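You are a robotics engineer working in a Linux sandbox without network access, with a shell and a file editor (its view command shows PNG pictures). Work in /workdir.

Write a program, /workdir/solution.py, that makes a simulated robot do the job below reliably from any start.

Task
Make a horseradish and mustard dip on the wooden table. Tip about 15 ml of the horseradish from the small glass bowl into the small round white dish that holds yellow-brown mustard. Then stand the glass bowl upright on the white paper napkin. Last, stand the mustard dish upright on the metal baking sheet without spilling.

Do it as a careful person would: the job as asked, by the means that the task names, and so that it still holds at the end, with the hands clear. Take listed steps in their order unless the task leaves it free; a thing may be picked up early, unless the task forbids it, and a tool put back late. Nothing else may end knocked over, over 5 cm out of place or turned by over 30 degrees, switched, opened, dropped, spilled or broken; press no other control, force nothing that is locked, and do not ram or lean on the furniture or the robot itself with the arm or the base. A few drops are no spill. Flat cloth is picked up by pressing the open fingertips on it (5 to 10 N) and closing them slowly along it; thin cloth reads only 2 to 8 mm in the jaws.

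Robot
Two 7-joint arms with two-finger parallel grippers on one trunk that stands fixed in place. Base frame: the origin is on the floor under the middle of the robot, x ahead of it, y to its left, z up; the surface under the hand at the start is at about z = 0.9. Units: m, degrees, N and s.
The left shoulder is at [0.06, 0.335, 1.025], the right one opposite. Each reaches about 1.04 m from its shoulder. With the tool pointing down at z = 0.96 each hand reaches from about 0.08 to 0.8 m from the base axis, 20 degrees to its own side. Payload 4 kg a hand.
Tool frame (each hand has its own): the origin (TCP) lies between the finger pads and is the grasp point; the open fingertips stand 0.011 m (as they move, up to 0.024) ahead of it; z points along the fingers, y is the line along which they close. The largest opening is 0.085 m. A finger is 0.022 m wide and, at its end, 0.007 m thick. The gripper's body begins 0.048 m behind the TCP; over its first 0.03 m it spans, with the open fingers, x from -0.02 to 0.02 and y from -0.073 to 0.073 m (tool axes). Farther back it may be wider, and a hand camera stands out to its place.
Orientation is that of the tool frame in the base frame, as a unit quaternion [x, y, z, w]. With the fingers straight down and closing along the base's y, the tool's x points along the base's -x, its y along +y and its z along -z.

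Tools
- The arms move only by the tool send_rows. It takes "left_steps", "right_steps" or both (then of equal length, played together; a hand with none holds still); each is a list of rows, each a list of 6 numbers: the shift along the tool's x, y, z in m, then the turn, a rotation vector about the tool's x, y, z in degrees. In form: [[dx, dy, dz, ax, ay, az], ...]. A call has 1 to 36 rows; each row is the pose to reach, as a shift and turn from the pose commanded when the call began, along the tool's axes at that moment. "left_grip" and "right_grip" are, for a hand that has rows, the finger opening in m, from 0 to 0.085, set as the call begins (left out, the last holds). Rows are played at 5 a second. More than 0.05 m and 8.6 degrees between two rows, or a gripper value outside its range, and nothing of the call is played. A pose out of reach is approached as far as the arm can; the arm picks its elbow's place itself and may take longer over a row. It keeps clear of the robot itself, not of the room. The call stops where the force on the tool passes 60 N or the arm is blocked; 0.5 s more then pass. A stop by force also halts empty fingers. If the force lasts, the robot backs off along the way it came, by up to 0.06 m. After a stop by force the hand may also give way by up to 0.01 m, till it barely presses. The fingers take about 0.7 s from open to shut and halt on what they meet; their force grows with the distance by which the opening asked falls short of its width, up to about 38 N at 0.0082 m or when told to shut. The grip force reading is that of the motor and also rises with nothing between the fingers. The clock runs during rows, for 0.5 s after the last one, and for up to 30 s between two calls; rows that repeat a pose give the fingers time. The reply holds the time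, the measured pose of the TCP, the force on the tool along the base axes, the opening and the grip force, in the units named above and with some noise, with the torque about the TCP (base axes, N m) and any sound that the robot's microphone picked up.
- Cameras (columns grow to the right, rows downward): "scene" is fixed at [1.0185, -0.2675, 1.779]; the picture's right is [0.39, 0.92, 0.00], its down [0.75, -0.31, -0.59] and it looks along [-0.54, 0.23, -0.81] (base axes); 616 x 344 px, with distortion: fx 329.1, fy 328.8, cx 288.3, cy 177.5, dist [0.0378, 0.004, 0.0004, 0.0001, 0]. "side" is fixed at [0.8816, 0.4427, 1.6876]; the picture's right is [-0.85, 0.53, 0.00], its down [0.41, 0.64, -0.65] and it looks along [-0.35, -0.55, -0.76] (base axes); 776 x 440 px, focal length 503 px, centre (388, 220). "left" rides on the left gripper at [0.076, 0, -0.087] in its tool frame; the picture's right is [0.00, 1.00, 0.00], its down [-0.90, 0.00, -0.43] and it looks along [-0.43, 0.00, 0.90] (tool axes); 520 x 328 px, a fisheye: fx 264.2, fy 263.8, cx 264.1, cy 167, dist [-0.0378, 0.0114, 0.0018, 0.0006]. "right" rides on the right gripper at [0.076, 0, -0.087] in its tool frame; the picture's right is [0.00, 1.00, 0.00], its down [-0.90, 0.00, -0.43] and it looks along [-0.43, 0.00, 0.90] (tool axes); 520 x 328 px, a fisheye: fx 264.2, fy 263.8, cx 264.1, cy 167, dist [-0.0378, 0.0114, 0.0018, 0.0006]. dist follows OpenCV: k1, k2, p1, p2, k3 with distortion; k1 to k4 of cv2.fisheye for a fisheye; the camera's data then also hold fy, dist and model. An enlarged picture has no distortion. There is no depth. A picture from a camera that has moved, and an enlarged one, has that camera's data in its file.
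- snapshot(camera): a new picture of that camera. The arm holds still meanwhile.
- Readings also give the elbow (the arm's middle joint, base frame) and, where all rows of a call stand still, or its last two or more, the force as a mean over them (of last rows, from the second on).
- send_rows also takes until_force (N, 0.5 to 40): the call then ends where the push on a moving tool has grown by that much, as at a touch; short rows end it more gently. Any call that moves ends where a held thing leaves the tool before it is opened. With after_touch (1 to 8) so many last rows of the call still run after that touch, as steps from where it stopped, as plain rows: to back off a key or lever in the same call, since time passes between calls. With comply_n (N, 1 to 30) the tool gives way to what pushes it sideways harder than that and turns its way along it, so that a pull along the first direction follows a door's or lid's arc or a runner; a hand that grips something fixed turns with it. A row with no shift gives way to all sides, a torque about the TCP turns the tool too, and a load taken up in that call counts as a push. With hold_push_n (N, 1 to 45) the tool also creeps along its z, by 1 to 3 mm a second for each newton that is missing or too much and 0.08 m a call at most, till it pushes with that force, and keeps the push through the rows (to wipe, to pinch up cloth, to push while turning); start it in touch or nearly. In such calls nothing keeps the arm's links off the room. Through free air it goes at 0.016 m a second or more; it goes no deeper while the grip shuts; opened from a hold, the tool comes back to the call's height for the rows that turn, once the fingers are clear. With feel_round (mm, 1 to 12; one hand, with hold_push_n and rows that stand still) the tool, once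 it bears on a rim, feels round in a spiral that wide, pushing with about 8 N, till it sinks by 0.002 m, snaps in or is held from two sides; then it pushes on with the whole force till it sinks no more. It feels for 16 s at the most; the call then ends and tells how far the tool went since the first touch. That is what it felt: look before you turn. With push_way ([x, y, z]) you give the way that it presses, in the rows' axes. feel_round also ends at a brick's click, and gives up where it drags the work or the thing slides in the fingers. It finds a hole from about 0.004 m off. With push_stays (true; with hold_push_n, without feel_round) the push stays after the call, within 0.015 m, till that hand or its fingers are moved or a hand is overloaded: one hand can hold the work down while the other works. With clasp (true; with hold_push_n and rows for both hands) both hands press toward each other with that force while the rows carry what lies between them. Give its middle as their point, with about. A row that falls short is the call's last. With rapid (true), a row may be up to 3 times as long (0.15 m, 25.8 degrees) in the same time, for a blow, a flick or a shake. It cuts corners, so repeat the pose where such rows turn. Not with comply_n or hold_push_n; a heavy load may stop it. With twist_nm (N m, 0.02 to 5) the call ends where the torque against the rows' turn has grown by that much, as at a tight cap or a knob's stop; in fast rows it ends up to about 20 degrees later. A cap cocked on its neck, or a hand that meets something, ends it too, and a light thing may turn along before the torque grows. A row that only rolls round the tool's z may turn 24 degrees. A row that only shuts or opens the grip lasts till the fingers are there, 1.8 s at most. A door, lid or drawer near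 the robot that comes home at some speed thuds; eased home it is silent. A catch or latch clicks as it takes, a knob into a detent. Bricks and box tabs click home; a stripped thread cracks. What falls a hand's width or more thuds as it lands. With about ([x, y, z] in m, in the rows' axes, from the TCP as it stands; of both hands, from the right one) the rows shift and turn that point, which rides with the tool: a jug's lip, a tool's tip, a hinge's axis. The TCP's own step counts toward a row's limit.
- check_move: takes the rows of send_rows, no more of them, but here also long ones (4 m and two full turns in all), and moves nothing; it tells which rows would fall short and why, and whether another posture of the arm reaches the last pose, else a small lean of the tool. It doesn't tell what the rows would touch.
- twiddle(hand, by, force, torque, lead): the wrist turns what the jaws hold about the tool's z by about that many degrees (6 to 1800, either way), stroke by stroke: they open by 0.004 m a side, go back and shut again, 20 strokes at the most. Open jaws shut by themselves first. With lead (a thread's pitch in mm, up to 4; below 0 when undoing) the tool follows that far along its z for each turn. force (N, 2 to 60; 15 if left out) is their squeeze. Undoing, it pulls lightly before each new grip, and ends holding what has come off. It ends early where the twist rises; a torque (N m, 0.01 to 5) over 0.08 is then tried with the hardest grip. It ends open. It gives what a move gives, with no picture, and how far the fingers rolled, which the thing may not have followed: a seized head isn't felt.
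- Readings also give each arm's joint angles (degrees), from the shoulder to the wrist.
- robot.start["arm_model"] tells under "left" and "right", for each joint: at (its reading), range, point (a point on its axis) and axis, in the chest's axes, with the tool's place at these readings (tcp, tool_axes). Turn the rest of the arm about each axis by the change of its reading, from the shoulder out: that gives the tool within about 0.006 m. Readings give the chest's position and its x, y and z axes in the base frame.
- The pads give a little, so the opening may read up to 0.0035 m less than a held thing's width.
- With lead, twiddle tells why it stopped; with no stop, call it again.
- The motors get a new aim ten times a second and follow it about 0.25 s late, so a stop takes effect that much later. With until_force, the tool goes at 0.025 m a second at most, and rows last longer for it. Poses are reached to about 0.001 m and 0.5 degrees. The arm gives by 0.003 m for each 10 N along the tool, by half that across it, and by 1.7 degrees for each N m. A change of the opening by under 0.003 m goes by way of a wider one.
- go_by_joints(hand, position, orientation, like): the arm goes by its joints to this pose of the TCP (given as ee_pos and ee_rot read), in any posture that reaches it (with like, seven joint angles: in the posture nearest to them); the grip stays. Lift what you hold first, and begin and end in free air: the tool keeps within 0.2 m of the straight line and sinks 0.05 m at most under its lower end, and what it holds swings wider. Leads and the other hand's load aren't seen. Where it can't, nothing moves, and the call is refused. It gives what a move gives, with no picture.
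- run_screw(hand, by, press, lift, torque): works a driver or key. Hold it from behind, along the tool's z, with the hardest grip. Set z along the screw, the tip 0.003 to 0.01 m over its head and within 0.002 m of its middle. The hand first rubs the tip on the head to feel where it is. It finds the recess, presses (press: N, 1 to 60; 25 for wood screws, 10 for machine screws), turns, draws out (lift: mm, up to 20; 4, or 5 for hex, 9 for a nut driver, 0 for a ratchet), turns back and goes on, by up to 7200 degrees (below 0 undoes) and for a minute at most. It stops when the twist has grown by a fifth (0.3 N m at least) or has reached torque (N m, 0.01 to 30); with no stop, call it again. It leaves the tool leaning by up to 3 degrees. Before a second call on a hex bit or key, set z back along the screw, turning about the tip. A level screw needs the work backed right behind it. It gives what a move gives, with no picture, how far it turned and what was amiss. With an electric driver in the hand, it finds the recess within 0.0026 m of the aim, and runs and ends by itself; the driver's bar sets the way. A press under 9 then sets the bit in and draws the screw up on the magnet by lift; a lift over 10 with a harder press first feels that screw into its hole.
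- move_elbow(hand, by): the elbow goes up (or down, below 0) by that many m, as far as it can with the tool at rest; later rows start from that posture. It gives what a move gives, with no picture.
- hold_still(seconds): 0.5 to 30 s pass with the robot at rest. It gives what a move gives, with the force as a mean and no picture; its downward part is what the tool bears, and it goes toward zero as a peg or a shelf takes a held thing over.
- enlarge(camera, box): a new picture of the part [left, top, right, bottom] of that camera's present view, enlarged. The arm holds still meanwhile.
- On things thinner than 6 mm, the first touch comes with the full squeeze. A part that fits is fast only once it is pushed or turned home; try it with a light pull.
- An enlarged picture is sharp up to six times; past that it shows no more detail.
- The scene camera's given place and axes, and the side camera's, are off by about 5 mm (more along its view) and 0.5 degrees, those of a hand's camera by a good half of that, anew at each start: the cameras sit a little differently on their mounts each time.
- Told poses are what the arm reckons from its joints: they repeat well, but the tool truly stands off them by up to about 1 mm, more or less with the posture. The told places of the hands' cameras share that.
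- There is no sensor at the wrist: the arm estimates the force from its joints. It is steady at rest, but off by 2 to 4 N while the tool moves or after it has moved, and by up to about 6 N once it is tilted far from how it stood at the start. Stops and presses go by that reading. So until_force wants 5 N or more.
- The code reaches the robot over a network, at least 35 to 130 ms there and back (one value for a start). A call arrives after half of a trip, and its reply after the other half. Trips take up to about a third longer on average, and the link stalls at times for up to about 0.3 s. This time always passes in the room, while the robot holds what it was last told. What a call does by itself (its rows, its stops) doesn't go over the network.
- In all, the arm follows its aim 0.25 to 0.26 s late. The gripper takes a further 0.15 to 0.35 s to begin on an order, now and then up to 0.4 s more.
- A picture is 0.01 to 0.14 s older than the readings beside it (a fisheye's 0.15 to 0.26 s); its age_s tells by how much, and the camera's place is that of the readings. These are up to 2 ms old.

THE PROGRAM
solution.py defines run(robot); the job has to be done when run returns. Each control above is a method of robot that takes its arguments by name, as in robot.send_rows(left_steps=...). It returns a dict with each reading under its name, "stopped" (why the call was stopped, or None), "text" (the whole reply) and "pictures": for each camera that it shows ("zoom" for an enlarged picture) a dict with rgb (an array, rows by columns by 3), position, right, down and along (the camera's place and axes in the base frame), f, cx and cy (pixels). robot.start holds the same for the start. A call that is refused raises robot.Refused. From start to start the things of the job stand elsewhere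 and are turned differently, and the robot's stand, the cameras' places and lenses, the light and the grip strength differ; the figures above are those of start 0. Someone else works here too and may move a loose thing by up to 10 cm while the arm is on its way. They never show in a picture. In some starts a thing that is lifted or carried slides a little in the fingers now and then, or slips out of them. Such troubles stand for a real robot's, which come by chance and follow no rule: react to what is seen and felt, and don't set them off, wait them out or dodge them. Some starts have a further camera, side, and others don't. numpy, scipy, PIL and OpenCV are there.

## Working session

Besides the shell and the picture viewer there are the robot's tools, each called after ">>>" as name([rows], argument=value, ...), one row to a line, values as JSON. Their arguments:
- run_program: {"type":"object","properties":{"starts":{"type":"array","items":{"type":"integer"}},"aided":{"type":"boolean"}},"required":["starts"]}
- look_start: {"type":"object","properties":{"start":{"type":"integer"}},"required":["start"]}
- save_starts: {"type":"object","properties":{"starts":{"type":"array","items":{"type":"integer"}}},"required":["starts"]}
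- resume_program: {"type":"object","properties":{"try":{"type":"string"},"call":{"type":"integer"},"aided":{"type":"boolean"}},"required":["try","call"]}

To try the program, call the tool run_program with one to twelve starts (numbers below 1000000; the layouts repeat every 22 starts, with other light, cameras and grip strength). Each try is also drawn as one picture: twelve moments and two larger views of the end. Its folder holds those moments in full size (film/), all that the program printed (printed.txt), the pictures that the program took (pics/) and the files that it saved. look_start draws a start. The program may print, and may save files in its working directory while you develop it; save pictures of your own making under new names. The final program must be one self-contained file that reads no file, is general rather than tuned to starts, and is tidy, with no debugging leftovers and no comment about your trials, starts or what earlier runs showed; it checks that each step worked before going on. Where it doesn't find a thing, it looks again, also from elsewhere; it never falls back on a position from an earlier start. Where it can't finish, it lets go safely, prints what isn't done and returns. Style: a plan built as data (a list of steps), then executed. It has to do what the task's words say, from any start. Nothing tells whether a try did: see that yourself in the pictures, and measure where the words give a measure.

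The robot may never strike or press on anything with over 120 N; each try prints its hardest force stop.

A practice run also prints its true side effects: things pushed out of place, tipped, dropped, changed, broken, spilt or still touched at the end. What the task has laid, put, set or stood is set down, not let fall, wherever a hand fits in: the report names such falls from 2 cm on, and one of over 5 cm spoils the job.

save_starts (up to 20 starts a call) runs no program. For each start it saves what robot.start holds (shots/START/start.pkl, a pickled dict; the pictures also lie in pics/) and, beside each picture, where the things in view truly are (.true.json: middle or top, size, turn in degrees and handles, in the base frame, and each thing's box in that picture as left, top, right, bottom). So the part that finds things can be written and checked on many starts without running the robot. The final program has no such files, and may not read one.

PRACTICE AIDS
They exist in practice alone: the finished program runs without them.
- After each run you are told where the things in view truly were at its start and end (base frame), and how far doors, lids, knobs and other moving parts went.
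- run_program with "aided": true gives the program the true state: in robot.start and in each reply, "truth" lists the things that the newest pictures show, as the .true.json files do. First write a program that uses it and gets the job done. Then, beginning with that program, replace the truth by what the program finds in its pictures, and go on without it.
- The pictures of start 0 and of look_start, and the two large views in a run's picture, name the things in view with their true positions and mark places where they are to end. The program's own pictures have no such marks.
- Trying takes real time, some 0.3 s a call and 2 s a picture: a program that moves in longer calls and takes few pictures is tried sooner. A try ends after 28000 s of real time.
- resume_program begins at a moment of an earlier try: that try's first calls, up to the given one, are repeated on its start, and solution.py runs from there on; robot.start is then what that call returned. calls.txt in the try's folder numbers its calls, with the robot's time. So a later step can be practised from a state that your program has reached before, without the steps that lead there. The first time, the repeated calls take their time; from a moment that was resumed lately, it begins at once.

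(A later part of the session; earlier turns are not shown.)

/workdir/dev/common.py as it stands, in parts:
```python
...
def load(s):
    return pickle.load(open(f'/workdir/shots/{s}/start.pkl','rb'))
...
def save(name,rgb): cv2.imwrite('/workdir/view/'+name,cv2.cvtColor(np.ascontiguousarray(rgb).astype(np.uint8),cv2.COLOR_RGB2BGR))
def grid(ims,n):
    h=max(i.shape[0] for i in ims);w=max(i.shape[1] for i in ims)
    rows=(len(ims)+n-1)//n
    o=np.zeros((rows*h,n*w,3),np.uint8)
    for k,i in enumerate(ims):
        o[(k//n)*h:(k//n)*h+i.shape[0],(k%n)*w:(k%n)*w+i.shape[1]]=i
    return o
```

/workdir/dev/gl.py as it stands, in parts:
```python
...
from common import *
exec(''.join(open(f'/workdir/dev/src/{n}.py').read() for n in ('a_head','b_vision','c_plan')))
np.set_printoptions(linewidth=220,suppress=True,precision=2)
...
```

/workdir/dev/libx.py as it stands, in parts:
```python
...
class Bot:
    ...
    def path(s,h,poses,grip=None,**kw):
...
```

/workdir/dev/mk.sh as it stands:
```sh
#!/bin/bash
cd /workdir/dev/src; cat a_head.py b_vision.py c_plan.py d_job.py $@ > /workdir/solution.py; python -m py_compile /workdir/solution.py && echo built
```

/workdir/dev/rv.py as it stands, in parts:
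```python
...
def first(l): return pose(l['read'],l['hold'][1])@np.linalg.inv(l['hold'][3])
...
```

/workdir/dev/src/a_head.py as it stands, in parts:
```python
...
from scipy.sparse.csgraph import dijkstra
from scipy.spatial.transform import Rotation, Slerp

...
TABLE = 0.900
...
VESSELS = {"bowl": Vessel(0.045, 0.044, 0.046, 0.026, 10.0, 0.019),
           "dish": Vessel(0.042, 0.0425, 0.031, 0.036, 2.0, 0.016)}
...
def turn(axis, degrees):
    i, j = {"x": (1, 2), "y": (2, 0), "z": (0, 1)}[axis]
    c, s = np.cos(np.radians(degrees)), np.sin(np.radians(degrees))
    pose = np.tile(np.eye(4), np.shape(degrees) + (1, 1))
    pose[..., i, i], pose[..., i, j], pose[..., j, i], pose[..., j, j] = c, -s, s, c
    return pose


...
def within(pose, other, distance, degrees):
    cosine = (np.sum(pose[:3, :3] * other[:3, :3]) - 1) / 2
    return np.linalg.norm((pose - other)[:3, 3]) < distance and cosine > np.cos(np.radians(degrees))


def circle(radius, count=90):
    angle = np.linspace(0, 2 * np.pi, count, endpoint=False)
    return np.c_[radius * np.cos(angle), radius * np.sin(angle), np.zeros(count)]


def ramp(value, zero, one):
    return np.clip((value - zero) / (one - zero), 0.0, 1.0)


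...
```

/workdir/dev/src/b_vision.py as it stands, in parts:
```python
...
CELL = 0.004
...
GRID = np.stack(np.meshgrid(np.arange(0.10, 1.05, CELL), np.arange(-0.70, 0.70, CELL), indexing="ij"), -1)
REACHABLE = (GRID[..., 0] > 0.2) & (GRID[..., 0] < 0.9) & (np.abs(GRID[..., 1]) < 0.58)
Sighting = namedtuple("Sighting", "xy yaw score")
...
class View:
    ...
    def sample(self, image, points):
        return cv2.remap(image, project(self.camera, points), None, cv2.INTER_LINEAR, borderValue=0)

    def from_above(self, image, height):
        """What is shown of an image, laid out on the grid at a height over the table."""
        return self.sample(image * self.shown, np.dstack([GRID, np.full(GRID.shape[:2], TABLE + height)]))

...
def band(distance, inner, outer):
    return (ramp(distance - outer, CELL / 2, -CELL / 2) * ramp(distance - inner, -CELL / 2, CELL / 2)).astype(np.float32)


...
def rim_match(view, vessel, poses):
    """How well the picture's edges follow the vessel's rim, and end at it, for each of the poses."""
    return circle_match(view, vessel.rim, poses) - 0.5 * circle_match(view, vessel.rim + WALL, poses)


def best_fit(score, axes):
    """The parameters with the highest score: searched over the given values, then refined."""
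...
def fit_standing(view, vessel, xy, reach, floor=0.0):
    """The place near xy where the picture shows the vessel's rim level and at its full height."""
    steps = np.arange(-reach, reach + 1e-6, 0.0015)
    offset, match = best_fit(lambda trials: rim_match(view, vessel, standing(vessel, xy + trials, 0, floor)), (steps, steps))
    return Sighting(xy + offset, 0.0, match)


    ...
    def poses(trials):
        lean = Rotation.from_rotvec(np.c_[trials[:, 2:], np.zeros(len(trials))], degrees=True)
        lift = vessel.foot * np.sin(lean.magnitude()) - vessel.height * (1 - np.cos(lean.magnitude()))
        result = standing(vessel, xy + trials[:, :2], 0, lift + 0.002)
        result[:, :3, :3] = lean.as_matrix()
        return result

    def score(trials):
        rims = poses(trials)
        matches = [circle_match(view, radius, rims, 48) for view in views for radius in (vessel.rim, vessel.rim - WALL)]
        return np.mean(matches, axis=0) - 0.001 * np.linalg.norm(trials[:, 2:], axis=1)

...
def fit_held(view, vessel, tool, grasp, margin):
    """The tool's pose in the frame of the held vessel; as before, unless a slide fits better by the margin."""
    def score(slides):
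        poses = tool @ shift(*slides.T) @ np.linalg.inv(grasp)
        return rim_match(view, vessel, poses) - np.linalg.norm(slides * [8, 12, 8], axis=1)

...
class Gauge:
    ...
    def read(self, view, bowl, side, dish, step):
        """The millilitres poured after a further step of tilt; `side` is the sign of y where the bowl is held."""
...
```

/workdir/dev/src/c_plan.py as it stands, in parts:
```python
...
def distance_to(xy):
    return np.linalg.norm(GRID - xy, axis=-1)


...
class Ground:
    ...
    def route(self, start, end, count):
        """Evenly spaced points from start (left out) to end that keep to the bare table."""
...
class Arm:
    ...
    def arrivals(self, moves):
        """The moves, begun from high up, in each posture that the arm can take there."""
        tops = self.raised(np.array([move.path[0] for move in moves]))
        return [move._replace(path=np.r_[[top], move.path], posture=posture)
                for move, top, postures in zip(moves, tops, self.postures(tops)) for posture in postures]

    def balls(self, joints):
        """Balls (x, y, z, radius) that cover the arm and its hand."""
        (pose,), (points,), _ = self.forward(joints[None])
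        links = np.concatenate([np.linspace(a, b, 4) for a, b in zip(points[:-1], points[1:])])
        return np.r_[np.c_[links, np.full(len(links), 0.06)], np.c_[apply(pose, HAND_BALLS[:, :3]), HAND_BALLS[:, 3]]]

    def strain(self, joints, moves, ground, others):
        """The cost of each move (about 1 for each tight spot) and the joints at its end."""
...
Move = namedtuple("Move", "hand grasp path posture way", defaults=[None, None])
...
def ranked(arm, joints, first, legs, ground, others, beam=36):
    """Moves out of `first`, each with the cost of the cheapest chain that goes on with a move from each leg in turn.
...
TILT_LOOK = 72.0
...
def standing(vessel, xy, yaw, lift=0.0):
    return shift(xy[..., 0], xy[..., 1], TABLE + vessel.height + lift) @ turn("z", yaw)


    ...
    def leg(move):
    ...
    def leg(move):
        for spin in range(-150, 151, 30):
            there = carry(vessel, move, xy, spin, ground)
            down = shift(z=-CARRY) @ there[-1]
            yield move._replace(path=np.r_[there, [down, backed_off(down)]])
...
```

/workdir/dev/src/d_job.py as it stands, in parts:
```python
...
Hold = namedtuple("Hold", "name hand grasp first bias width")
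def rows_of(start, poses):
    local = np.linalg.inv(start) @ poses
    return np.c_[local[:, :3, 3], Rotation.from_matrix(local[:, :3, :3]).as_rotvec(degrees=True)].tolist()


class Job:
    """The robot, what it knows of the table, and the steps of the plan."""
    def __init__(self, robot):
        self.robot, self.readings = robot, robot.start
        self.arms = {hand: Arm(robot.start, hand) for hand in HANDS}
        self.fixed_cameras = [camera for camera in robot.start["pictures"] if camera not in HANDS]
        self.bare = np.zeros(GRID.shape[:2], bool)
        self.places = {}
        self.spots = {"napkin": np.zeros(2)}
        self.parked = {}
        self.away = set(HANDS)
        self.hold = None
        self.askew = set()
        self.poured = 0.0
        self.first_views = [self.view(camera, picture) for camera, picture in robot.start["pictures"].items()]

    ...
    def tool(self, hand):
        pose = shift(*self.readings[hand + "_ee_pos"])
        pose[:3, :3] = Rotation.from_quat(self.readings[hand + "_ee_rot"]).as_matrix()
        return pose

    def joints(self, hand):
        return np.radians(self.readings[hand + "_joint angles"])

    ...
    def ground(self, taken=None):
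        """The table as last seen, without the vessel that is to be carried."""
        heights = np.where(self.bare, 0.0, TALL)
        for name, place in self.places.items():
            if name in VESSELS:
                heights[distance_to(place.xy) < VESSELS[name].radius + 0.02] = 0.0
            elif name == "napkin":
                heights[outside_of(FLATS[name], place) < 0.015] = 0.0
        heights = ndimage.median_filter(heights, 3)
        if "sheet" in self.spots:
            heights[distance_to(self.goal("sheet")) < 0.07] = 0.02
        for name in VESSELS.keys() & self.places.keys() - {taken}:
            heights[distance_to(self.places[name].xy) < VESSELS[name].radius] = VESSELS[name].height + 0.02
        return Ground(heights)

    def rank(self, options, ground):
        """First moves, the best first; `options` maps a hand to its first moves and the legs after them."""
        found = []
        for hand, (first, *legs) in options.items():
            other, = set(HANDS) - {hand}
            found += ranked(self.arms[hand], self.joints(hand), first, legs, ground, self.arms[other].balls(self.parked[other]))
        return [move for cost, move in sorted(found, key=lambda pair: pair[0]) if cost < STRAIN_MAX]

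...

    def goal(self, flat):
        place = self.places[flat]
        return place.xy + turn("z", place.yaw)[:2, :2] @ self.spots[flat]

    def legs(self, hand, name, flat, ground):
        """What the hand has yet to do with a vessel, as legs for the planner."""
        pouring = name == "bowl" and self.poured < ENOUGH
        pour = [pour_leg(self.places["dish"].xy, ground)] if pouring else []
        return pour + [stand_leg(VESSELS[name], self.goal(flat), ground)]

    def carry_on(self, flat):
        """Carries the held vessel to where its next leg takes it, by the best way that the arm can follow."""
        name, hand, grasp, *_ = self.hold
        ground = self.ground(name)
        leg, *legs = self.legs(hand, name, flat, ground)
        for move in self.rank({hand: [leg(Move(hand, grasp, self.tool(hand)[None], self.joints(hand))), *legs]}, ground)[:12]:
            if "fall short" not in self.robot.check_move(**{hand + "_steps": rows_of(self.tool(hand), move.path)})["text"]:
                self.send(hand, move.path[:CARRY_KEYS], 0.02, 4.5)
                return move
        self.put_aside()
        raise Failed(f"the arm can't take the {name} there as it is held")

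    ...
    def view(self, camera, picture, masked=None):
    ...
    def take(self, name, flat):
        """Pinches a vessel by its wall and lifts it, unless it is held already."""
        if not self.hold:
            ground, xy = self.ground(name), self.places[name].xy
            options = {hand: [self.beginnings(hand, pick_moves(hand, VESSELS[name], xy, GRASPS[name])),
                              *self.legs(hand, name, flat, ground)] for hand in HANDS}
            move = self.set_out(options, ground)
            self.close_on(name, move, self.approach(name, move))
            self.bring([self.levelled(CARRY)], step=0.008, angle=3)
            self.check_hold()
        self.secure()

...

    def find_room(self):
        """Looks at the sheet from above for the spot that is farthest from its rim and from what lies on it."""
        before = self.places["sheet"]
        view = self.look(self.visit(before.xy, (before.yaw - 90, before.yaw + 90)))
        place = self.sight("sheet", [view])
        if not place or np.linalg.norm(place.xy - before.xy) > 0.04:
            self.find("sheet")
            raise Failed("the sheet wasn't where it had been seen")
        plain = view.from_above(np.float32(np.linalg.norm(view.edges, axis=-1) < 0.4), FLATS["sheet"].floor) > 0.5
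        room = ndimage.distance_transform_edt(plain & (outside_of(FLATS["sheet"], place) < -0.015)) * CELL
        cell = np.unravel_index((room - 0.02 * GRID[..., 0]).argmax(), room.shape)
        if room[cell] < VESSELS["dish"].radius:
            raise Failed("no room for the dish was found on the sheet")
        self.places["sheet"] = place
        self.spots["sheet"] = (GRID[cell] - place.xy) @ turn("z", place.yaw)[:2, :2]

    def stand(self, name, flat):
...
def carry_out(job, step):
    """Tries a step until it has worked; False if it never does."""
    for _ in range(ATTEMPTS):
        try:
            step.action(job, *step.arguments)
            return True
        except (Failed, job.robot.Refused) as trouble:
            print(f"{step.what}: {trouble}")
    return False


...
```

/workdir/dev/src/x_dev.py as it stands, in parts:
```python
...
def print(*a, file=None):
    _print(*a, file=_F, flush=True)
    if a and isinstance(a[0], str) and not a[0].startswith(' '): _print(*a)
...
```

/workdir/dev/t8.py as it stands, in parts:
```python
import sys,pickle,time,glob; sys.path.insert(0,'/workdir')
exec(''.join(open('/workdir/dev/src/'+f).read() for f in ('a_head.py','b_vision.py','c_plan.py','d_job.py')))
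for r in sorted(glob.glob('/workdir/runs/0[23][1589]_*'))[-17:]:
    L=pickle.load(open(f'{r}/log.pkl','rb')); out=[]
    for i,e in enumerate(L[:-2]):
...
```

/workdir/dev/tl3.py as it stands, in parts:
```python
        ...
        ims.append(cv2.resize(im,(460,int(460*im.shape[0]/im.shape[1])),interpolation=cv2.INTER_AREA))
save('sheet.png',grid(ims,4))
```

>>> run_program(starts=[2,15,9,18], aided=true)

```text
start 2: the program ran to its end; ended at 241 s after 171 calls; force stops 0; side effects: none; picture: runs/032_start2/film.png
truly, at the start (base frame, m): small glass bowl middle [0.383, 0.275, 0.923], turned -148.0 degrees; mustard dish middle [0.374, -0.083, 0.915], turned -77.0 degrees; paper napkin middle [0.658, 0.168, 0.901], its own corners [[0.569, 0.2, 0.9], [0.65, 0.074, 0.9], [0.65, 0.074, 0.901], [0.569, 0.2, 0.901]], 54% lying open; baking sheet top [0.555, -0.279, 0.904], turned 1.0 degrees; baking sheet middle [0.555, -0.279, 0.909], turned 1.0 degrees; teaspoon middle [0.562, -0.314, 0.911], turned -89.0 degrees; spoon middle [0.667, -0.23, 0.951], turned -88.0 degrees
truly, at the end (base frame, m): small glass bowl middle [0.659, 0.173, 0.924], turned 147.0 degrees; mustard dish middle [0.469, -0.26, 0.919], turned -113.0 degrees; paper napkin middle [0.658, 0.168, 0.901], its own corners [[0.569, 0.2, 0.9], [0.65, 0.074, 0.9], [0.65, 0.074, 0.901], [0.569, 0.2, 0.901]], 54% lying open; baking sheet top [0.558, -0.278, 0.904], turned 1.0 degrees; tongs middle [0.405, 0.805, 0.915], turned -90.0 degrees; teaspoon middle [0.566, -0.313, 0.911], turned -88.0 degrees; whisk middle [0.48, 0.8, 0.927], turned -90.0 degrees; small ramekin middle [0.645, 0.675, 0.923], turned -90.0 degrees; baking sheet middle [0.558, -0.278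, 0.909], turned 1.0 degrees; lid middle [0.675, 0.78, 1.021], turned -80.0 degrees; fork middle [0.69, 0.595, 0.911], turned -4.0 degrees; rectangular dish middle [0.723, 0.452, 0.934], turned -90.0 degrees
stand the glass bowl on the napkin: the bowl slipped out of the fingers
stand the mustard dish on the baking sheet: the dish slipped out of the fingers

start 15: the program ran to its end; ended at 246 s after 148 calls; force stops 0; side effects: none; picture: runs/032_start15/film.png
truly, at the start (base frame, m): small glass bowl middle [0.534, 0.341, 0.923], turned -22.0 degrees; mustard dish middle [0.492, 0.079, 0.915], turned 32.0 degrees; paper napkin middle [0.708, 0.168, 0.901], its own corners [[0.619, 0.2, 0.9], [0.7, 0.074, 0.9], [0.7, 0.074, 0.901], [0.619, 0.2, 0.901]], 54% lying open; baking sheet top [0.519, -0.229, 0.904], turned 0.0 degrees; spoon middle [0.611, -0.182, 0.95], turned -88.0 degrees; baking sheet middle [0.519, -0.229, 0.909], turned 0.0 degrees; teaspoon middle [0.525, -0.264, 0.911], turned -90.0 degrees
truly, at the end (base frame, m): small glass bowl middle [0.714, 0.17, 0.924], turned -15.0 degrees; mustard dish middle [0.435, -0.247, 0.919], turned 63.0 degrees; paper napkin middle [0.708, 0.168, 0.901], its own corners [[0.619, 0.2, 0.9], [0.7, 0.074, 0.9], [0.7, 0.074, 0.901], [0.619, 0.2, 0.901]], 54% lying open; baking sheet top [0.526, -0.227, 0.904], turned 1.0 degrees; tongs middle [0.455, 0.805, 0.915], turned -90.0 degrees; teaspoon middle [0.534, -0.261, 0.911], turned -88.0 degrees; whisk middle [0.53, 0.8, 0.927], turned -90.0 degrees; baking sheet middle [0.526, -0.227, 0.909], turned 1.0 degrees; small ramekin middle [0.695, 0.675, 0.923], turned -90.0 degrees
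stand the glass bowl on the napkin: the bowl slipped out of the fingers
stand the mustard dish on the baking sheet: the dish slipped out of the fingers

start 9: the program ran to its end; ended at 252 s after 173 calls; force stops 0; side effects: none; picture: runs/032_start9/film.png
truly, at the start (base frame, m): small glass bowl middle [0.533, 0.273, 0.923], turned 81.0 degrees; mustard dish middle [0.629, 0.053, 0.915], turned 11.0 degrees; paper napkin middle [0.708, 0.218, 0.901], its own corners [[0.619, 0.25, 0.9], [0.7, 0.124, 0.9], [0.7, 0.124, 0.901], [0.619, 0.25, 0.901]], 54% lying open; baking sheet top [0.52, -0.177, 0.904], turned 1.0 degrees; baking sheet middle [0.52, -0.177, 0.909], turned 1.0 degrees; teaspoon middle [0.526, -0.212, 0.911], turned -89.0 degrees; spoon middle [0.628, -0.127, 0.954], turned -88.0 degrees
truly, at the end (base frame, m): small glass bowl middle [0.708, 0.219, 0.924], turned 70.0 degrees; mustard dish middle [0.433, -0.207, 0.919], turned 81.0 degrees; paper napkin middle [0.708, 0.218, 0.901], its own corners [[0.619, 0.25, 0.9], [0.7, 0.124, 0.9], [0.7, 0.124, 0.901], [0.619, 0.25, 0.901]], 54% lying open; baking sheet top [0.525, -0.175, 0.904], turned 2.0 degrees; tongs middle [0.455, 0.855, 0.915], turned -90.0 degrees; teaspoon middle [0.534, -0.209, 0.911], turned -88.0 degrees
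stand the glass bowl on the napkin: the bowl slipped out of the fingers
stand the mustard dish on the baking sheet: the dish slipped out of the fingers

start 18: the program ran to its end; ended at 242 s after 167 calls; force stops 0; side effects: none; picture: runs/032_start18/film.png
truly, at the start (base frame, m): small glass bowl middle [0.364, 0.203, 0.923], turned -113.0 degrees; mustard dish middle [0.712, -0.08, 0.915], turned 76.0 degrees; paper napkin middle [0.658, 0.218, 0.901], its own corners [[0.569, 0.25, 0.9], [0.65, 0.124, 0.9], [0.65, 0.124, 0.901], [0.569, 0.25, 0.901]], 54% lying open; baking sheet top [0.555, -0.337, 0.904], turned 1.0 degrees; baking sheet middle [0.555, -0.337, 0.909], turned 1.0 degrees; teaspoon middle [0.562, -0.372, 0.911], turned -89.0 degrees; spoon middle [0.667, -0.289, 0.95], turned -88.0 degrees
truly, at the end (base frame, m): small glass bowl middle [0.656, 0.22, 0.924], turned -138.0 degrees; mustard dish middle [0.476, -0.362, 0.919], turned 4.0 degrees; paper napkin middle [0.658, 0.218, 0.901], its own corners [[0.569, 0.25, 0.9], [0.65, 0.124, 0.9], [0.65, 0.124, 0.901], [0.569, 0.25, 0.901]], 54% lying open; baking sheet top [0.56, -0.335, 0.904], turned 2.0 degrees; teaspoon middle [0.57, -0.369, 0.911], turned -87.0 degrees; baking sheet middle [0.56, -0.335, 0.909], turned 2.0 degrees; tongs middle [0.405, 0.855, 0.915], turned -90.0 degrees; small ramekin middle [0.645, 0.725, 0.923], turned -90.0 degrees; whisk middle [0.48, 0.85, 0.927], turned -90.0 degrees; rectangular dish middle [0.722, 0.503, 0.934], turned -90.0 degrees
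stand the glass bowl on the napkin: the bowl slipped out of the fingers
stand the mustard dish on the baking sheet: the dish slipped out of the fingers
```

```bash
cd /workdir; for s in 2 15 9 18; do echo == $s; grep -A50 "DROP dish" runs/032_start$s/dev.txt | grep -E "DROP|spoon|guarded|hold|travel|set_down" | cut -c1-130; done
```

```text
== 2
  DROP dish [ 0.4719 -0.1677] -0.02
   spoon t203 [0.674, -0.228, 0.955]
  t203 travel right side -1 [-15.2, 18.6, -40.9, 83.5, 10.2, 82.0, -4.2] (0.0s)
   guarded False dz 0.0002 [0.2, 0.6, 0.0]
   spoon t213 [0.674, -0.232, 0.949]
   spoon t216 [0.676, -0.228, 0.955]
   [64] hold t216 w0.0065 dish 0.74 change [-0. -0.  0.] 0 deg, tilt 0 true 1  true-believed [ 1. -1.  1.]
   [65] hold t218 w0.0065 dish 0.74 change [ 0. -0.  0.] 0 deg, tilt 0 true 1  true-believed [ 1. -1.  1.]
   guarded True dz 0.0078 [-0.1, 0.9, 0.7]
  t232 set_down  (0.0s)
   spoon t232 [0.681, -0.228, 0.954]
  t241 travel right side 0 [-92.9, 19.4, -56.7, 78.0, -7.6, 98.5, 105.8] (0.0s)
== 15
  DROP dish [ 0.4347 -0.3353] -0.02
   spoon t209 [0.62, -0.179, 0.953]
  t209 travel right side 1 [-87.1, 51.3, -104.6, 100.8, 29.8, 70.8, 37.5] (0.0s)
   spoon t214 [0.624, -0.182, 0.949]
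   guarded False dz 0.0009 [0.4, 0.7, -1.9]
   spoon t220 [0.63, -0.181, 0.951]
   spoon t223 [0.632, -0.179, 0.954]
   [52] hold t223 w0.0064 dish 0.70 change [-0.  0.  0.] 0 deg, tilt 0 true 4  true-believed [-5.  2.  1.]
   spoon t225 [0.634, -0.181, 0.95]
   [53] hold t225 w0.0064 dish 0.70 change [-0.  0.  0.] 0 deg, tilt 0 true 4  true-believed [-6.  0.  2.]
   spoon t225 [0.636, -0.179, 0.953]
   guarded True dz 0.0090 [0.1, 1.7, -1.3]
  t238 set_down  (0.0s)
   spoon t238 [0.65, -0.176, 0.955]
  t246 travel right side 0 [-93.5, 19.8, -57.8, 78.0, -7.4, 98.5, 105.5] (0.0s)
== 9
  DROP dish [ 0.4451 -0.3223] 0.012
   spoon t210 [0.637, -0.126, 0.955]
  t210 travel right side 1 [-83.4, 44.6, -95.4, 97.5, 21.1, 69.0, 48.5] (0.0s)
   guarded False dz -0.0001 [-2.4, -1.0, 1.6]
   spoon t225 [0.64, -0.127, 0.952]
   [63] hold t225 w0.0056 dish 0.73 change [ 4.  0. -6.] 0 deg, tilt 1 true 4  true-believed [-4.  1.  0.]
   spoon t227 [0.643, -0.125, 0.955]
   [64] hold t227 w0.0056 dish 0.73 change [-0. -0.  0.] 0 deg, tilt 0 true 4  true-believed [-3. -0.  1.]
   spoon t227 [0.644, -0.127, 0.951]
   guarded True dz 0.0153 [-2.2, -1.2, 2.4]
  t240 set_down  (0.0s)
   spoon t240 [0.655, -0.124, 0.954]
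  t252 travel right side 0 [-93.5, 19.6, -57.7, 78.1, -7.3, 98.4, 105.7] (0.0s)
== 18
  DROP dish [ 0.4724 -0.1918] 0.012
   spoon t200 [0.675, -0.285, 0.955]
  t200 travel right side -1 [46.7, 6.9, -1.6, 105.6, 33.1, 60.9, -80.5] (0.0s)
   guarded False dz 0.0001 [0.2, 0.7, 1.3]
   spoon t211 [0.676, -0.287, 0.952]
   [62] hold t213 w0.0059 dish 0.74 change [ 2.  1. -8.] 0 deg, tilt 0 true 6  true-believed [-2. -2.  3.]
   spoon t217 [0.681, -0.285, 0.954]
   [63] hold t217 w0.0059 dish 0.74 change [0. 0. 0.] 0 deg, tilt 0 true 6  true-believed [-2. -2.  4.]
   spoon t217 [0.682, -0.288, 0.949]
   spoon t217 [0.682, -0.284, 0.955]
   guarded True dz 0.0153 [-0.2, -0.8, 1.3]
  t230 set_down  (0.0s)
   spoon t230 [0.694, -0.283, 0.955]
  t242 travel right side 0 [-10.1, 16.1, 60.6, 81.0, -30.8, 109.4, 136.1] (0.0s)
```

```bash
cd /workdir/dev; python - <<'E'
def sub(f,a,b):
    s=open('src/'+f).read(); assert s.count(a)==1,(f,a,s.count(a)); open('src/'+f,'w').write(s.replace(a,b))
sub('a_head.py','from scipy.spatial.transform','from scipy.spatial import KDTree\nfrom scipy.spatial.transform')
sub('d_job.py','self.spots = {"napkin": np.zeros(2)}','self.spots = {"napkin": np.zeros((1, 2))}')
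sub('d_job.py','''            heights[distance_to(self.goal("sheet")) < 0.07] = 0.02
''','''            heights[KDTree(self.free_spots("sheet")).query(GRID)[0] < 0.07] = 0.02
''')
sub('d_job.py','''    def goal(self, flat):
        place = self.places[flat]
        return place.xy + turn("z", place.yaw)[:2, :2] @ self.spots[flat]
''','''    def free_spots(self, flat):
        """Where a vessel can stand on a flat thing as that lies now, the best spot first."""
        place = self.places[flat]
        return place.xy + self.spots[flat] @ turn("z", -place.yaw)[:2, :2]

    def goal(self, flat):
        return self.free_spots(flat)[0]
''')
sub('d_job.py','''        cell = np.unravel_index((room - 0.02 * GRID[..., 0]).argmax(), room.shape)
''','''        merit = room - 0.02 * (GRID[..., 0] + distance_to(self.places["dish"].xy))
        cell = np.unravel_index(merit.argmax(), room.shape)
''')
sub('d_job.py','''        self.places["sheet"] = place
        self.spots["sheet"] = (GRID[cell] - place.xy) @ turn("z", place.yaw)[:2, :2]
''','''        clearings, _ = ndimage.label(room >= min(0.055, room[cell]))
        self.places["sheet"] = place
        self.spots["sheet"] = (np.r_[[GRID[cell]], GRID[clearings == clearings[cell]]] - place.xy) @ turn("z", place.yaw)[:2, :2]
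''')
E
cat > t10.py <<'E'
import sys,pickle,time,glob; sys.path.insert(0,'/workdir')
from gl import save, grid
exec(''.join(open('/workdir/dev/src/'+f).read() for f in ('a_head.py','b_vision.py','c_plan.py','d_job.py')))
ims=[]
for r in sorted(glob.glob('/workdir/runs/02[56]_*')+glob.glob('/workdir/runs/032_*')):
    L=pickle.load(open(f'{r}/log.pkl','rb')); s=int(r.split('start')[1])
    start=pickle.load(open(f'/workdir/shots/{s%22 if s>39 else s}/start.pkl','rb'))
    class R: pass
    rb=R(); rb.start=start; job=Job(rb)
    k=[i for i,e in enumerate(L) if e['who'][0]=='find_room'][-1]
    for e in L[:k+1]:
        job.readings=e['read']; job.hold=Hold(*e['hold']) if e['hold'] else None
        v=job.view(e['cam'],e['pic'])
    job.places={n:Sighting(*p) for n,p in L[k]['places'].items()}
    job.visit=lambda *a:'x'; job.look=lambda *a:v
    try: job.find_room()
    except Failed as e: print(r,e); continue
    g=job.ground('dish'); P=g.route(job.places['dish'].xy,job.goal('sheet'),12)
    im=v.from_above(np.float32(1),0)[...,None]*0+v.sample(v.camera['rgb'],np.dstack([GRID,np.full(GRID.shape[:2],TABLE)]))
    im=(im*np.array([1,1,1])*(1-.5*g.heights/.12)[...,None]).astype(np.uint8); im=cv2.resize(im,None,fx=2,fy=2)
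    for p in [job.places['dish'].xy,*P]: cv2.circle(im,tuple(int(x) for x in 2*((p-GRID[0,0])/CELL)[::-1]),3,(255,0,0),-1)
    ims.append(np.ascontiguousarray(im[70:400,60:460][::-1,::-1]))
    cv2.putText(ims[-1],r[-11:],(4,14),0,.45,(255,0,255),1)
save('sheet.png',cv2.resize(grid(ims,4),None,fx=.8,fy=.8))
E
python t10.py
```

```text
(no output)
```

View /workdir/view/sheet.png

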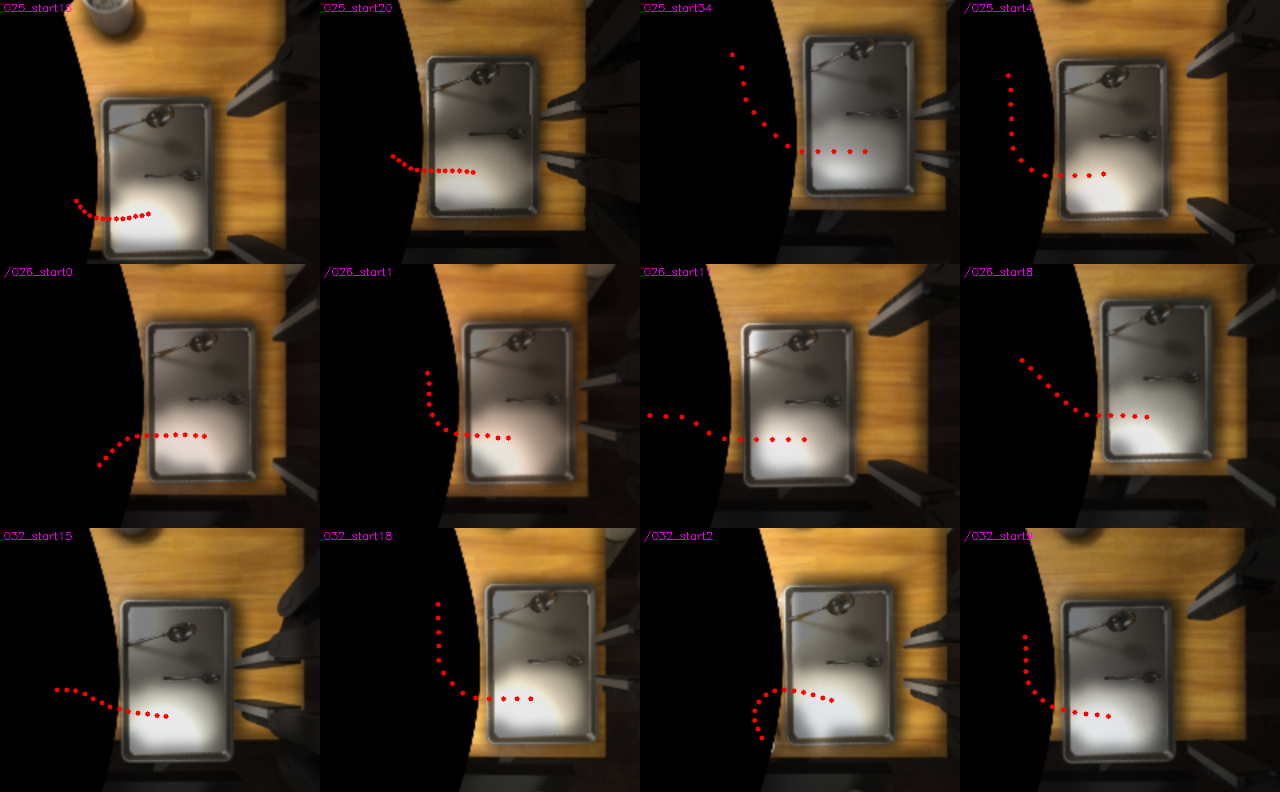

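```bash
cd /workdir; dev/mk.sh; python - <<'E'
import ast,re,collections
s=open('solution.py').read(); t=ast.parse(s)
words=collections.Counter(re.findall(r'[A-Za-z_]\w*',s))
for n in ast.walk(t):
    names=[]
    if isinstance(n,(ast.FunctionDef,ast.ClassDef)): names=[n.name]
    elif isinstance(n,(ast.Import,ast.ImportFrom)): names=[a.asname or a.name for a in n.names]
    elif isinstance(n,ast.Name) and isinstance(n.ctx,ast.Store): names=[n.id]
    elif isinstance(n,ast.Attribute) and isinstance(n.ctx,ast.Store): names=[n.attr]
    for x in names:
        if words[x]<2: print('unused',x)
for f in ast.walk(t):
    if isinstance(f,ast.FunctionDef):
        st={n.id for n in ast.walk(f) if isinstance(n,ast.Name) and isinstance(n.ctx,ast.Store)}|{a.arg for a in f.args.args}
        ld={n.id for n in ast.walk(f) if isinstance(n,ast.Name) and isinstance(n.ctx,ast.Load)}
        if st-ld-{'_','self'}: print(f.name,st-ld-{'_','self'})
for i,l in enumerate(s.splitlines(),1):
    if len(l)>120: print(i,len(l),l)
E
```

```text
built
unused run
legs {'hand'}
179 121     return (ramp(distance - outer, CELL / 2, -CELL / 2) * ramp(distance - inner, -CELL / 2, CELL / 2)).astype(np.float32)
190 122     return band(np.maximum(np.abs(c * x + s * y) - flat.length / 2, np.abs(c * y - s * x) - flat.width / 2), inner, outer)
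284 125     offset, match = best_fit(lambda trials: rim_match(view, vessel, standing(vessel, xy + trials, 0, floor)), (steps, steps))
292 125     return max((fit_standing(view, vessel, xy, 0.003) for xy in cells[np.argsort(matches)[-12:]]), key=lambda fit: fit.score)
335 124     RAYS = np.dstack([np.outer(np.cos(ANGLES), RADII) - 24, np.outer(np.sin(ANGLES), RADII) + 8, np.zeros((34, 80))]) / 1000
347 125         colours = [cv2.GaussianBlur(view.sample(image, points), (0, 0), 0.8) for image in (view.pale, view.tint, view.light)]
352 121         unlike = np.hypot(np.maximum(pale - 0.3 * light.clip(0), -pale / 2) / 0.13, np.maximum(tint, -tint / 1.5) / 0.03)
357 135         scores = np.cumsum(paste - 0.5 - 0.5 * edge, 1) / 2 + 2 * edge - 0.6 * (growth - 1).clip(0) + 0.15 * (growth + 3).clip(None, 0)
561 122         costs, ends = arm.strain(np.array([chain[1] for chain in chains]), [chain[3] for chain in chains], ground, others)
612 123     poses[..., :3, :3] = Rotation.from_rotvec(ramp(tilt, 0, TILT_LOOK)[..., None] * first).as_matrix() @ poses[..., :3, :3]
791 128             found += ranked(self.arms[hand], self.joints(hand), first, legs, ground, self.arms[other].balls(self.parked[other]))
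797 121         return self.arms[hand].arrivals(moves) + [move._replace(path=np.r_[[tool], move.path], posture=self.joints(hand))
830 126         for move in self.rank({hand: [leg(Move(hand, grasp, self.tool(hand)[None], self.joints(hand))), *legs]}, ground)[:12]:
831 123             if "fall short" not in self.robot.check_move(**{hand + "_steps": rows_of(self.tool(hand), move.path)})["text"]:
858 128         return np.all([REACHABLE, distance_to(xy) < reach, *(distance_to(self.places[other].xy) > 0.05 for other in others)], 0)
914 134         self.hold = self.hold._replace(grasp=bias @ fit_held(view, VESSELS[name], self.tool(hand), np.linalg.inv(bias) @ grasp, 0.08))
1059 122         """Tilts the bowl back, quickly at first, and all the way over the dish, which catches what hangs from its lip."""
1087 129         self.spots["sheet"] = (np.r_[[GRID[cell]], GRID[clearings == clearings[cell]]] - place.xy) @ turn("z", place.yaw)[:2, :2]
```

```bash
cd /workdir/dev; cp -r src src_032; python - <<'E'
def sub(f,a,b):
    s=open('src/'+f).read(); assert s.count(a)==1,(f,a,s.count(a)); open('src/'+f,'w').write(s.replace(a,b))
B='b_vision.py'; C='c_plan.py'; D='d_job.py'
sub(B,'''    return (ramp(distance - outer, CELL / 2, -CELL / 2) * ramp(distance - inner, -CELL / 2, CELL / 2)).astype(np.float32)
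''','''    return np.float32(ramp(distance - outer, CELL / 2, -CELL / 2) * ramp(distance - inner, -CELL / 2, CELL / 2))
''')
sub(B,'''    return band(np.maximum(np.abs(c * x + s * y) - flat.length / 2, np.abs(c * y - s * x) - flat.width / 2), inner, outer)
''','''    outside = np.maximum(np.abs(c * x + s * y) - flat.length / 2, np.abs(c * y - s * x) - flat.width / 2)
    return band(outside, inner, outer)
''')
sub(B,'''    steps = np.arange(-reach, reach + 1e-6, 0.0015)
    offset, match = best_fit(lambda trials: rim_match(view, vessel, standing(vessel, xy + trials, 0, floor)), (steps, steps))
''','''    def score(offsets):
        return rim_match(view, vessel, standing(vessel, xy + offsets, 0, floor))

    steps = np.arange(-reach, reach + 1e-6, 0.0015)
    offset, match = best_fit(score, (steps, steps))
''')
sub(B,'''    return max((fit_standing(view, vessel, xy, 0.003) for xy in cells[np.argsort(matches)[-12:]]), key=lambda fit: fit.score)
''','''    fits = [fit_standing(view, vessel, xy, 0.003) for xy in cells[np.argsort(matches)[-12:]]]
    return max(fits, key=lambda fit: fit.score)
''')
sub(B,'''    RAYS = np.dstack([np.outer(np.cos(ANGLES), RADII) - 24, np.outer(np.sin(ANGLES), RADII) + 8, np.zeros((34, 80))]) / 1000
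''','''    RAYS = (np.c_[np.cos(ANGLES), np.sin(ANGLES), 0 * ANGLES][:, None] * RADII[:, None] + [-24, 8, 0]) / 1000
''')
sub(B,'''        colours = [cv2.GaussianBlur(view.sample(image, points), (0, 0), 0.8) for image in (view.pale, view.tint, view.light)]
''','''        colours = [cv2.GaussianBlur(view.sample(image, points), (0, 0), 0.8)
                   for image in (view.pale, view.tint, view.light)]
''')
sub(B,'''        unlike = np.hypot(np.maximum(pale - 0.3 * light.clip(0), -pale / 2) / 0.13, np.maximum(tint, -tint / 1.5) / 0.03)
''','''        unlike = np.hypot(np.maximum(pale - 0.3 * light.clip(0), -pale / 2) / 0.13,
                          np.maximum(tint, -tint / 1.5) / 0.03)
''')
sub(B,'''        scores = np.cumsum(paste - 0.5 - 0.5 * edge, 1) / 2 + 2 * edge - 0.6 * (growth - 1).clip(0) + 0.15 * (growth + 3).clip(None, 0)
''','''        unlikely = 0.6 * (growth - 1).clip(0) + 0.15 * (-growth - 3).clip(0)
        scores = np.cumsum(paste - 0.5 - 0.5 * edge, 1) / 2 + 2 * edge - unlikely
''')
sub(C,'''        costs, ends = arm.strain(np.array([chain[1] for chain in chains]), [chain[3] for chain in chains], ground, others)
''','''        _, postures, _, moves = zip(*chains)
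        costs, ends = arm.strain(np.array(postures), moves, ground, others)
''')
sub(C,'''    poses[..., :3, :3] = Rotation.from_rotvec(ramp(tilt, 0, TILT_LOOK)[..., None] * first).as_matrix() @ poses[..., :3, :3]
''','''    so_far = Rotation.from_rotvec(ramp(tilt, 0, TILT_LOOK)[..., None] * first).as_matrix()
    poses[..., :3, :3] = so_far @ poses[..., :3, :3]
''')
sub(D,'''            found += ranked(self.arms[hand], self.joints(hand), first, legs, ground, self.arms[other].balls(self.parked[other]))
''','''            obstacles = self.arms[other].balls(self.parked[other])
            found += ranked(self.arms[hand], self.joints(hand), first, legs, ground, obstacles)
''')
sub(D,'''        return self.arms[hand].arrivals(moves) + [move._replace(path=np.r_[[tool], move.path], posture=self.joints(hand))
                                                  for move in moves if within(tool, move.path[0], 0.11, 65)]
''','''        direct = [move._replace(path=np.r_[[tool], move.path], posture=self.joints(hand))
                  for move in moves if within(tool, move.path[0], 0.11, 65)]
        return self.arms[hand].arrivals(moves) + direct
''')
sub(D,'''        leg, *legs = self.legs(hand, name, flat, ground)
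        for move in self.rank({hand: [leg(Move(hand, grasp, self.tool(hand)[None], self.joints(hand))), *legs]}, ground)[:12]:
            if "fall short" not in self.robot.check_move(**{hand + "_steps": rows_of(self.tool(hand), move.path)})["text"]:
''','''        leg, *legs = self.legs(name, flat, ground)
        here = Move(hand, grasp, self.tool(hand)[None], self.joints(hand))
        for move in self.rank({hand: [leg(here), *legs]}, ground)[:12]:
            verdict = self.robot.check_move(**{hand + "_steps": rows_of(self.tool(hand), move.path)})
            if "fall short" not in verdict["text"]:
''')
sub(D,'def legs(self, hand, name, flat, ground):\n        """What the hand has yet','def legs(self, name, flat, ground):\n        """What a hand has yet')
sub(D,'*self.legs(hand, name, flat, ground)] for hand','*self.legs(name, flat, ground)] for hand')
sub(D,'''        return np.all([REACHABLE, distance_to(xy) < reach, *(distance_to(self.places[other].xy) > 0.05 for other in others)], 0)
''','''        clear = [distance_to(self.places[other].xy) > 0.05 for other in others]
        return np.all([REACHABLE, distance_to(xy) < reach, *clear], axis=0)
''')
sub(D,'''        self.hold = self.hold._replace(grasp=bias @ fit_held(view, VESSELS[name], self.tool(hand), np.linalg.inv(bias) @ grasp, 0.08))
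''','''        seen = fit_held(view, VESSELS[name], self.tool(hand), np.linalg.inv(bias) @ grasp, 0.08)
        self.hold = self.hold._replace(grasp=bias @ seen)
''')
sub(D,'''Tilts the bowl back, quickly at first, and all the way over the dish, which catches what hangs from its lip.''','''Tilts the bowl back, quickly at first, and all the way over the dish, which catches the drips.''')
sub(D,'''        self.places["sheet"] = place
        self.spots["sheet"] = (np.r_[[GRID[cell]], GRID[clearings == clearings[cell]]] - place.xy) @ turn("z", place.yaw)[:2, :2]
''','''        spots = np.r_[[GRID[cell]], GRID[clearings == clearings[cell]]]
        self.places["sheet"], self.spots["sheet"] = place, (spots - place.xy) @ turn("z", place.yaw)[:2, :2]
''')
E
cd ..; dev/mk.sh; python - <<'E'
import numpy as np
a={};b={}
exec(''.join(open('dev/src_032/'+f).read() for f in ('a_head.py','b_vision.py','c_plan.py','d_job.py')),a); exec(open('solution.py').read(),b)
print(np.abs(a['Gauge'].RAYS-b['Gauge'].RAYS).max(), b['ring'](.01,.02).dtype, np.abs(a['tipped'](np.r_[.5,0],a['Way'](30,80),np.r_[0:110:7.])-b['tipped'](np.r_[.5,0],b['Way'](30,80),np.r_[0:110:7.])).max(), b['tipped'](np.r_[.5,0],b['Way'](30,80),90).shape)
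print(max(map(len,open('solution.py').read().splitlines())))
E
sed -n '/def pour/,$p' dev/src/d_job.py | sed -n '1,200p' | grep -n "def \|except"
```

```text
built
0.0 float32 0.0 (4, 4)
120
1:    def pour(self):
22:    def dose(self, xy, way):
35:    def right_up(self, xy, way):
48:    def find_room(self):
66:    def stand(self, name, flat):
83:    def withdraw(self):
102:def carry_out(job, step):
108:        except (Failed, job.robot.Refused) as trouble:
113:def run(robot):
```

```bash
cd /workdir/dev; python - <<'E'
def sub(f,a,b):
    s=open('src/'+f).read(); assert s.count(a)==1,(f,a,s.count(a)); open('src/'+f,'w').write(s.replace(a,b))
sub('d_job.py','''    """Tries a step until it has worked; False if it never does."""''','''    """Tries a step until it has worked, telling what went wrong each time; False if it never does."""''')
sub('d_job.py','except (Failed, job.robot.Refused) as trouble:','except Exception as trouble:')
E
cd ..; dev/mk.sh; cp solution.py dev/clean_033.py; grep -c . solution.py; grep -n "truth\|open(" solution.py
```

```text
built
950
```

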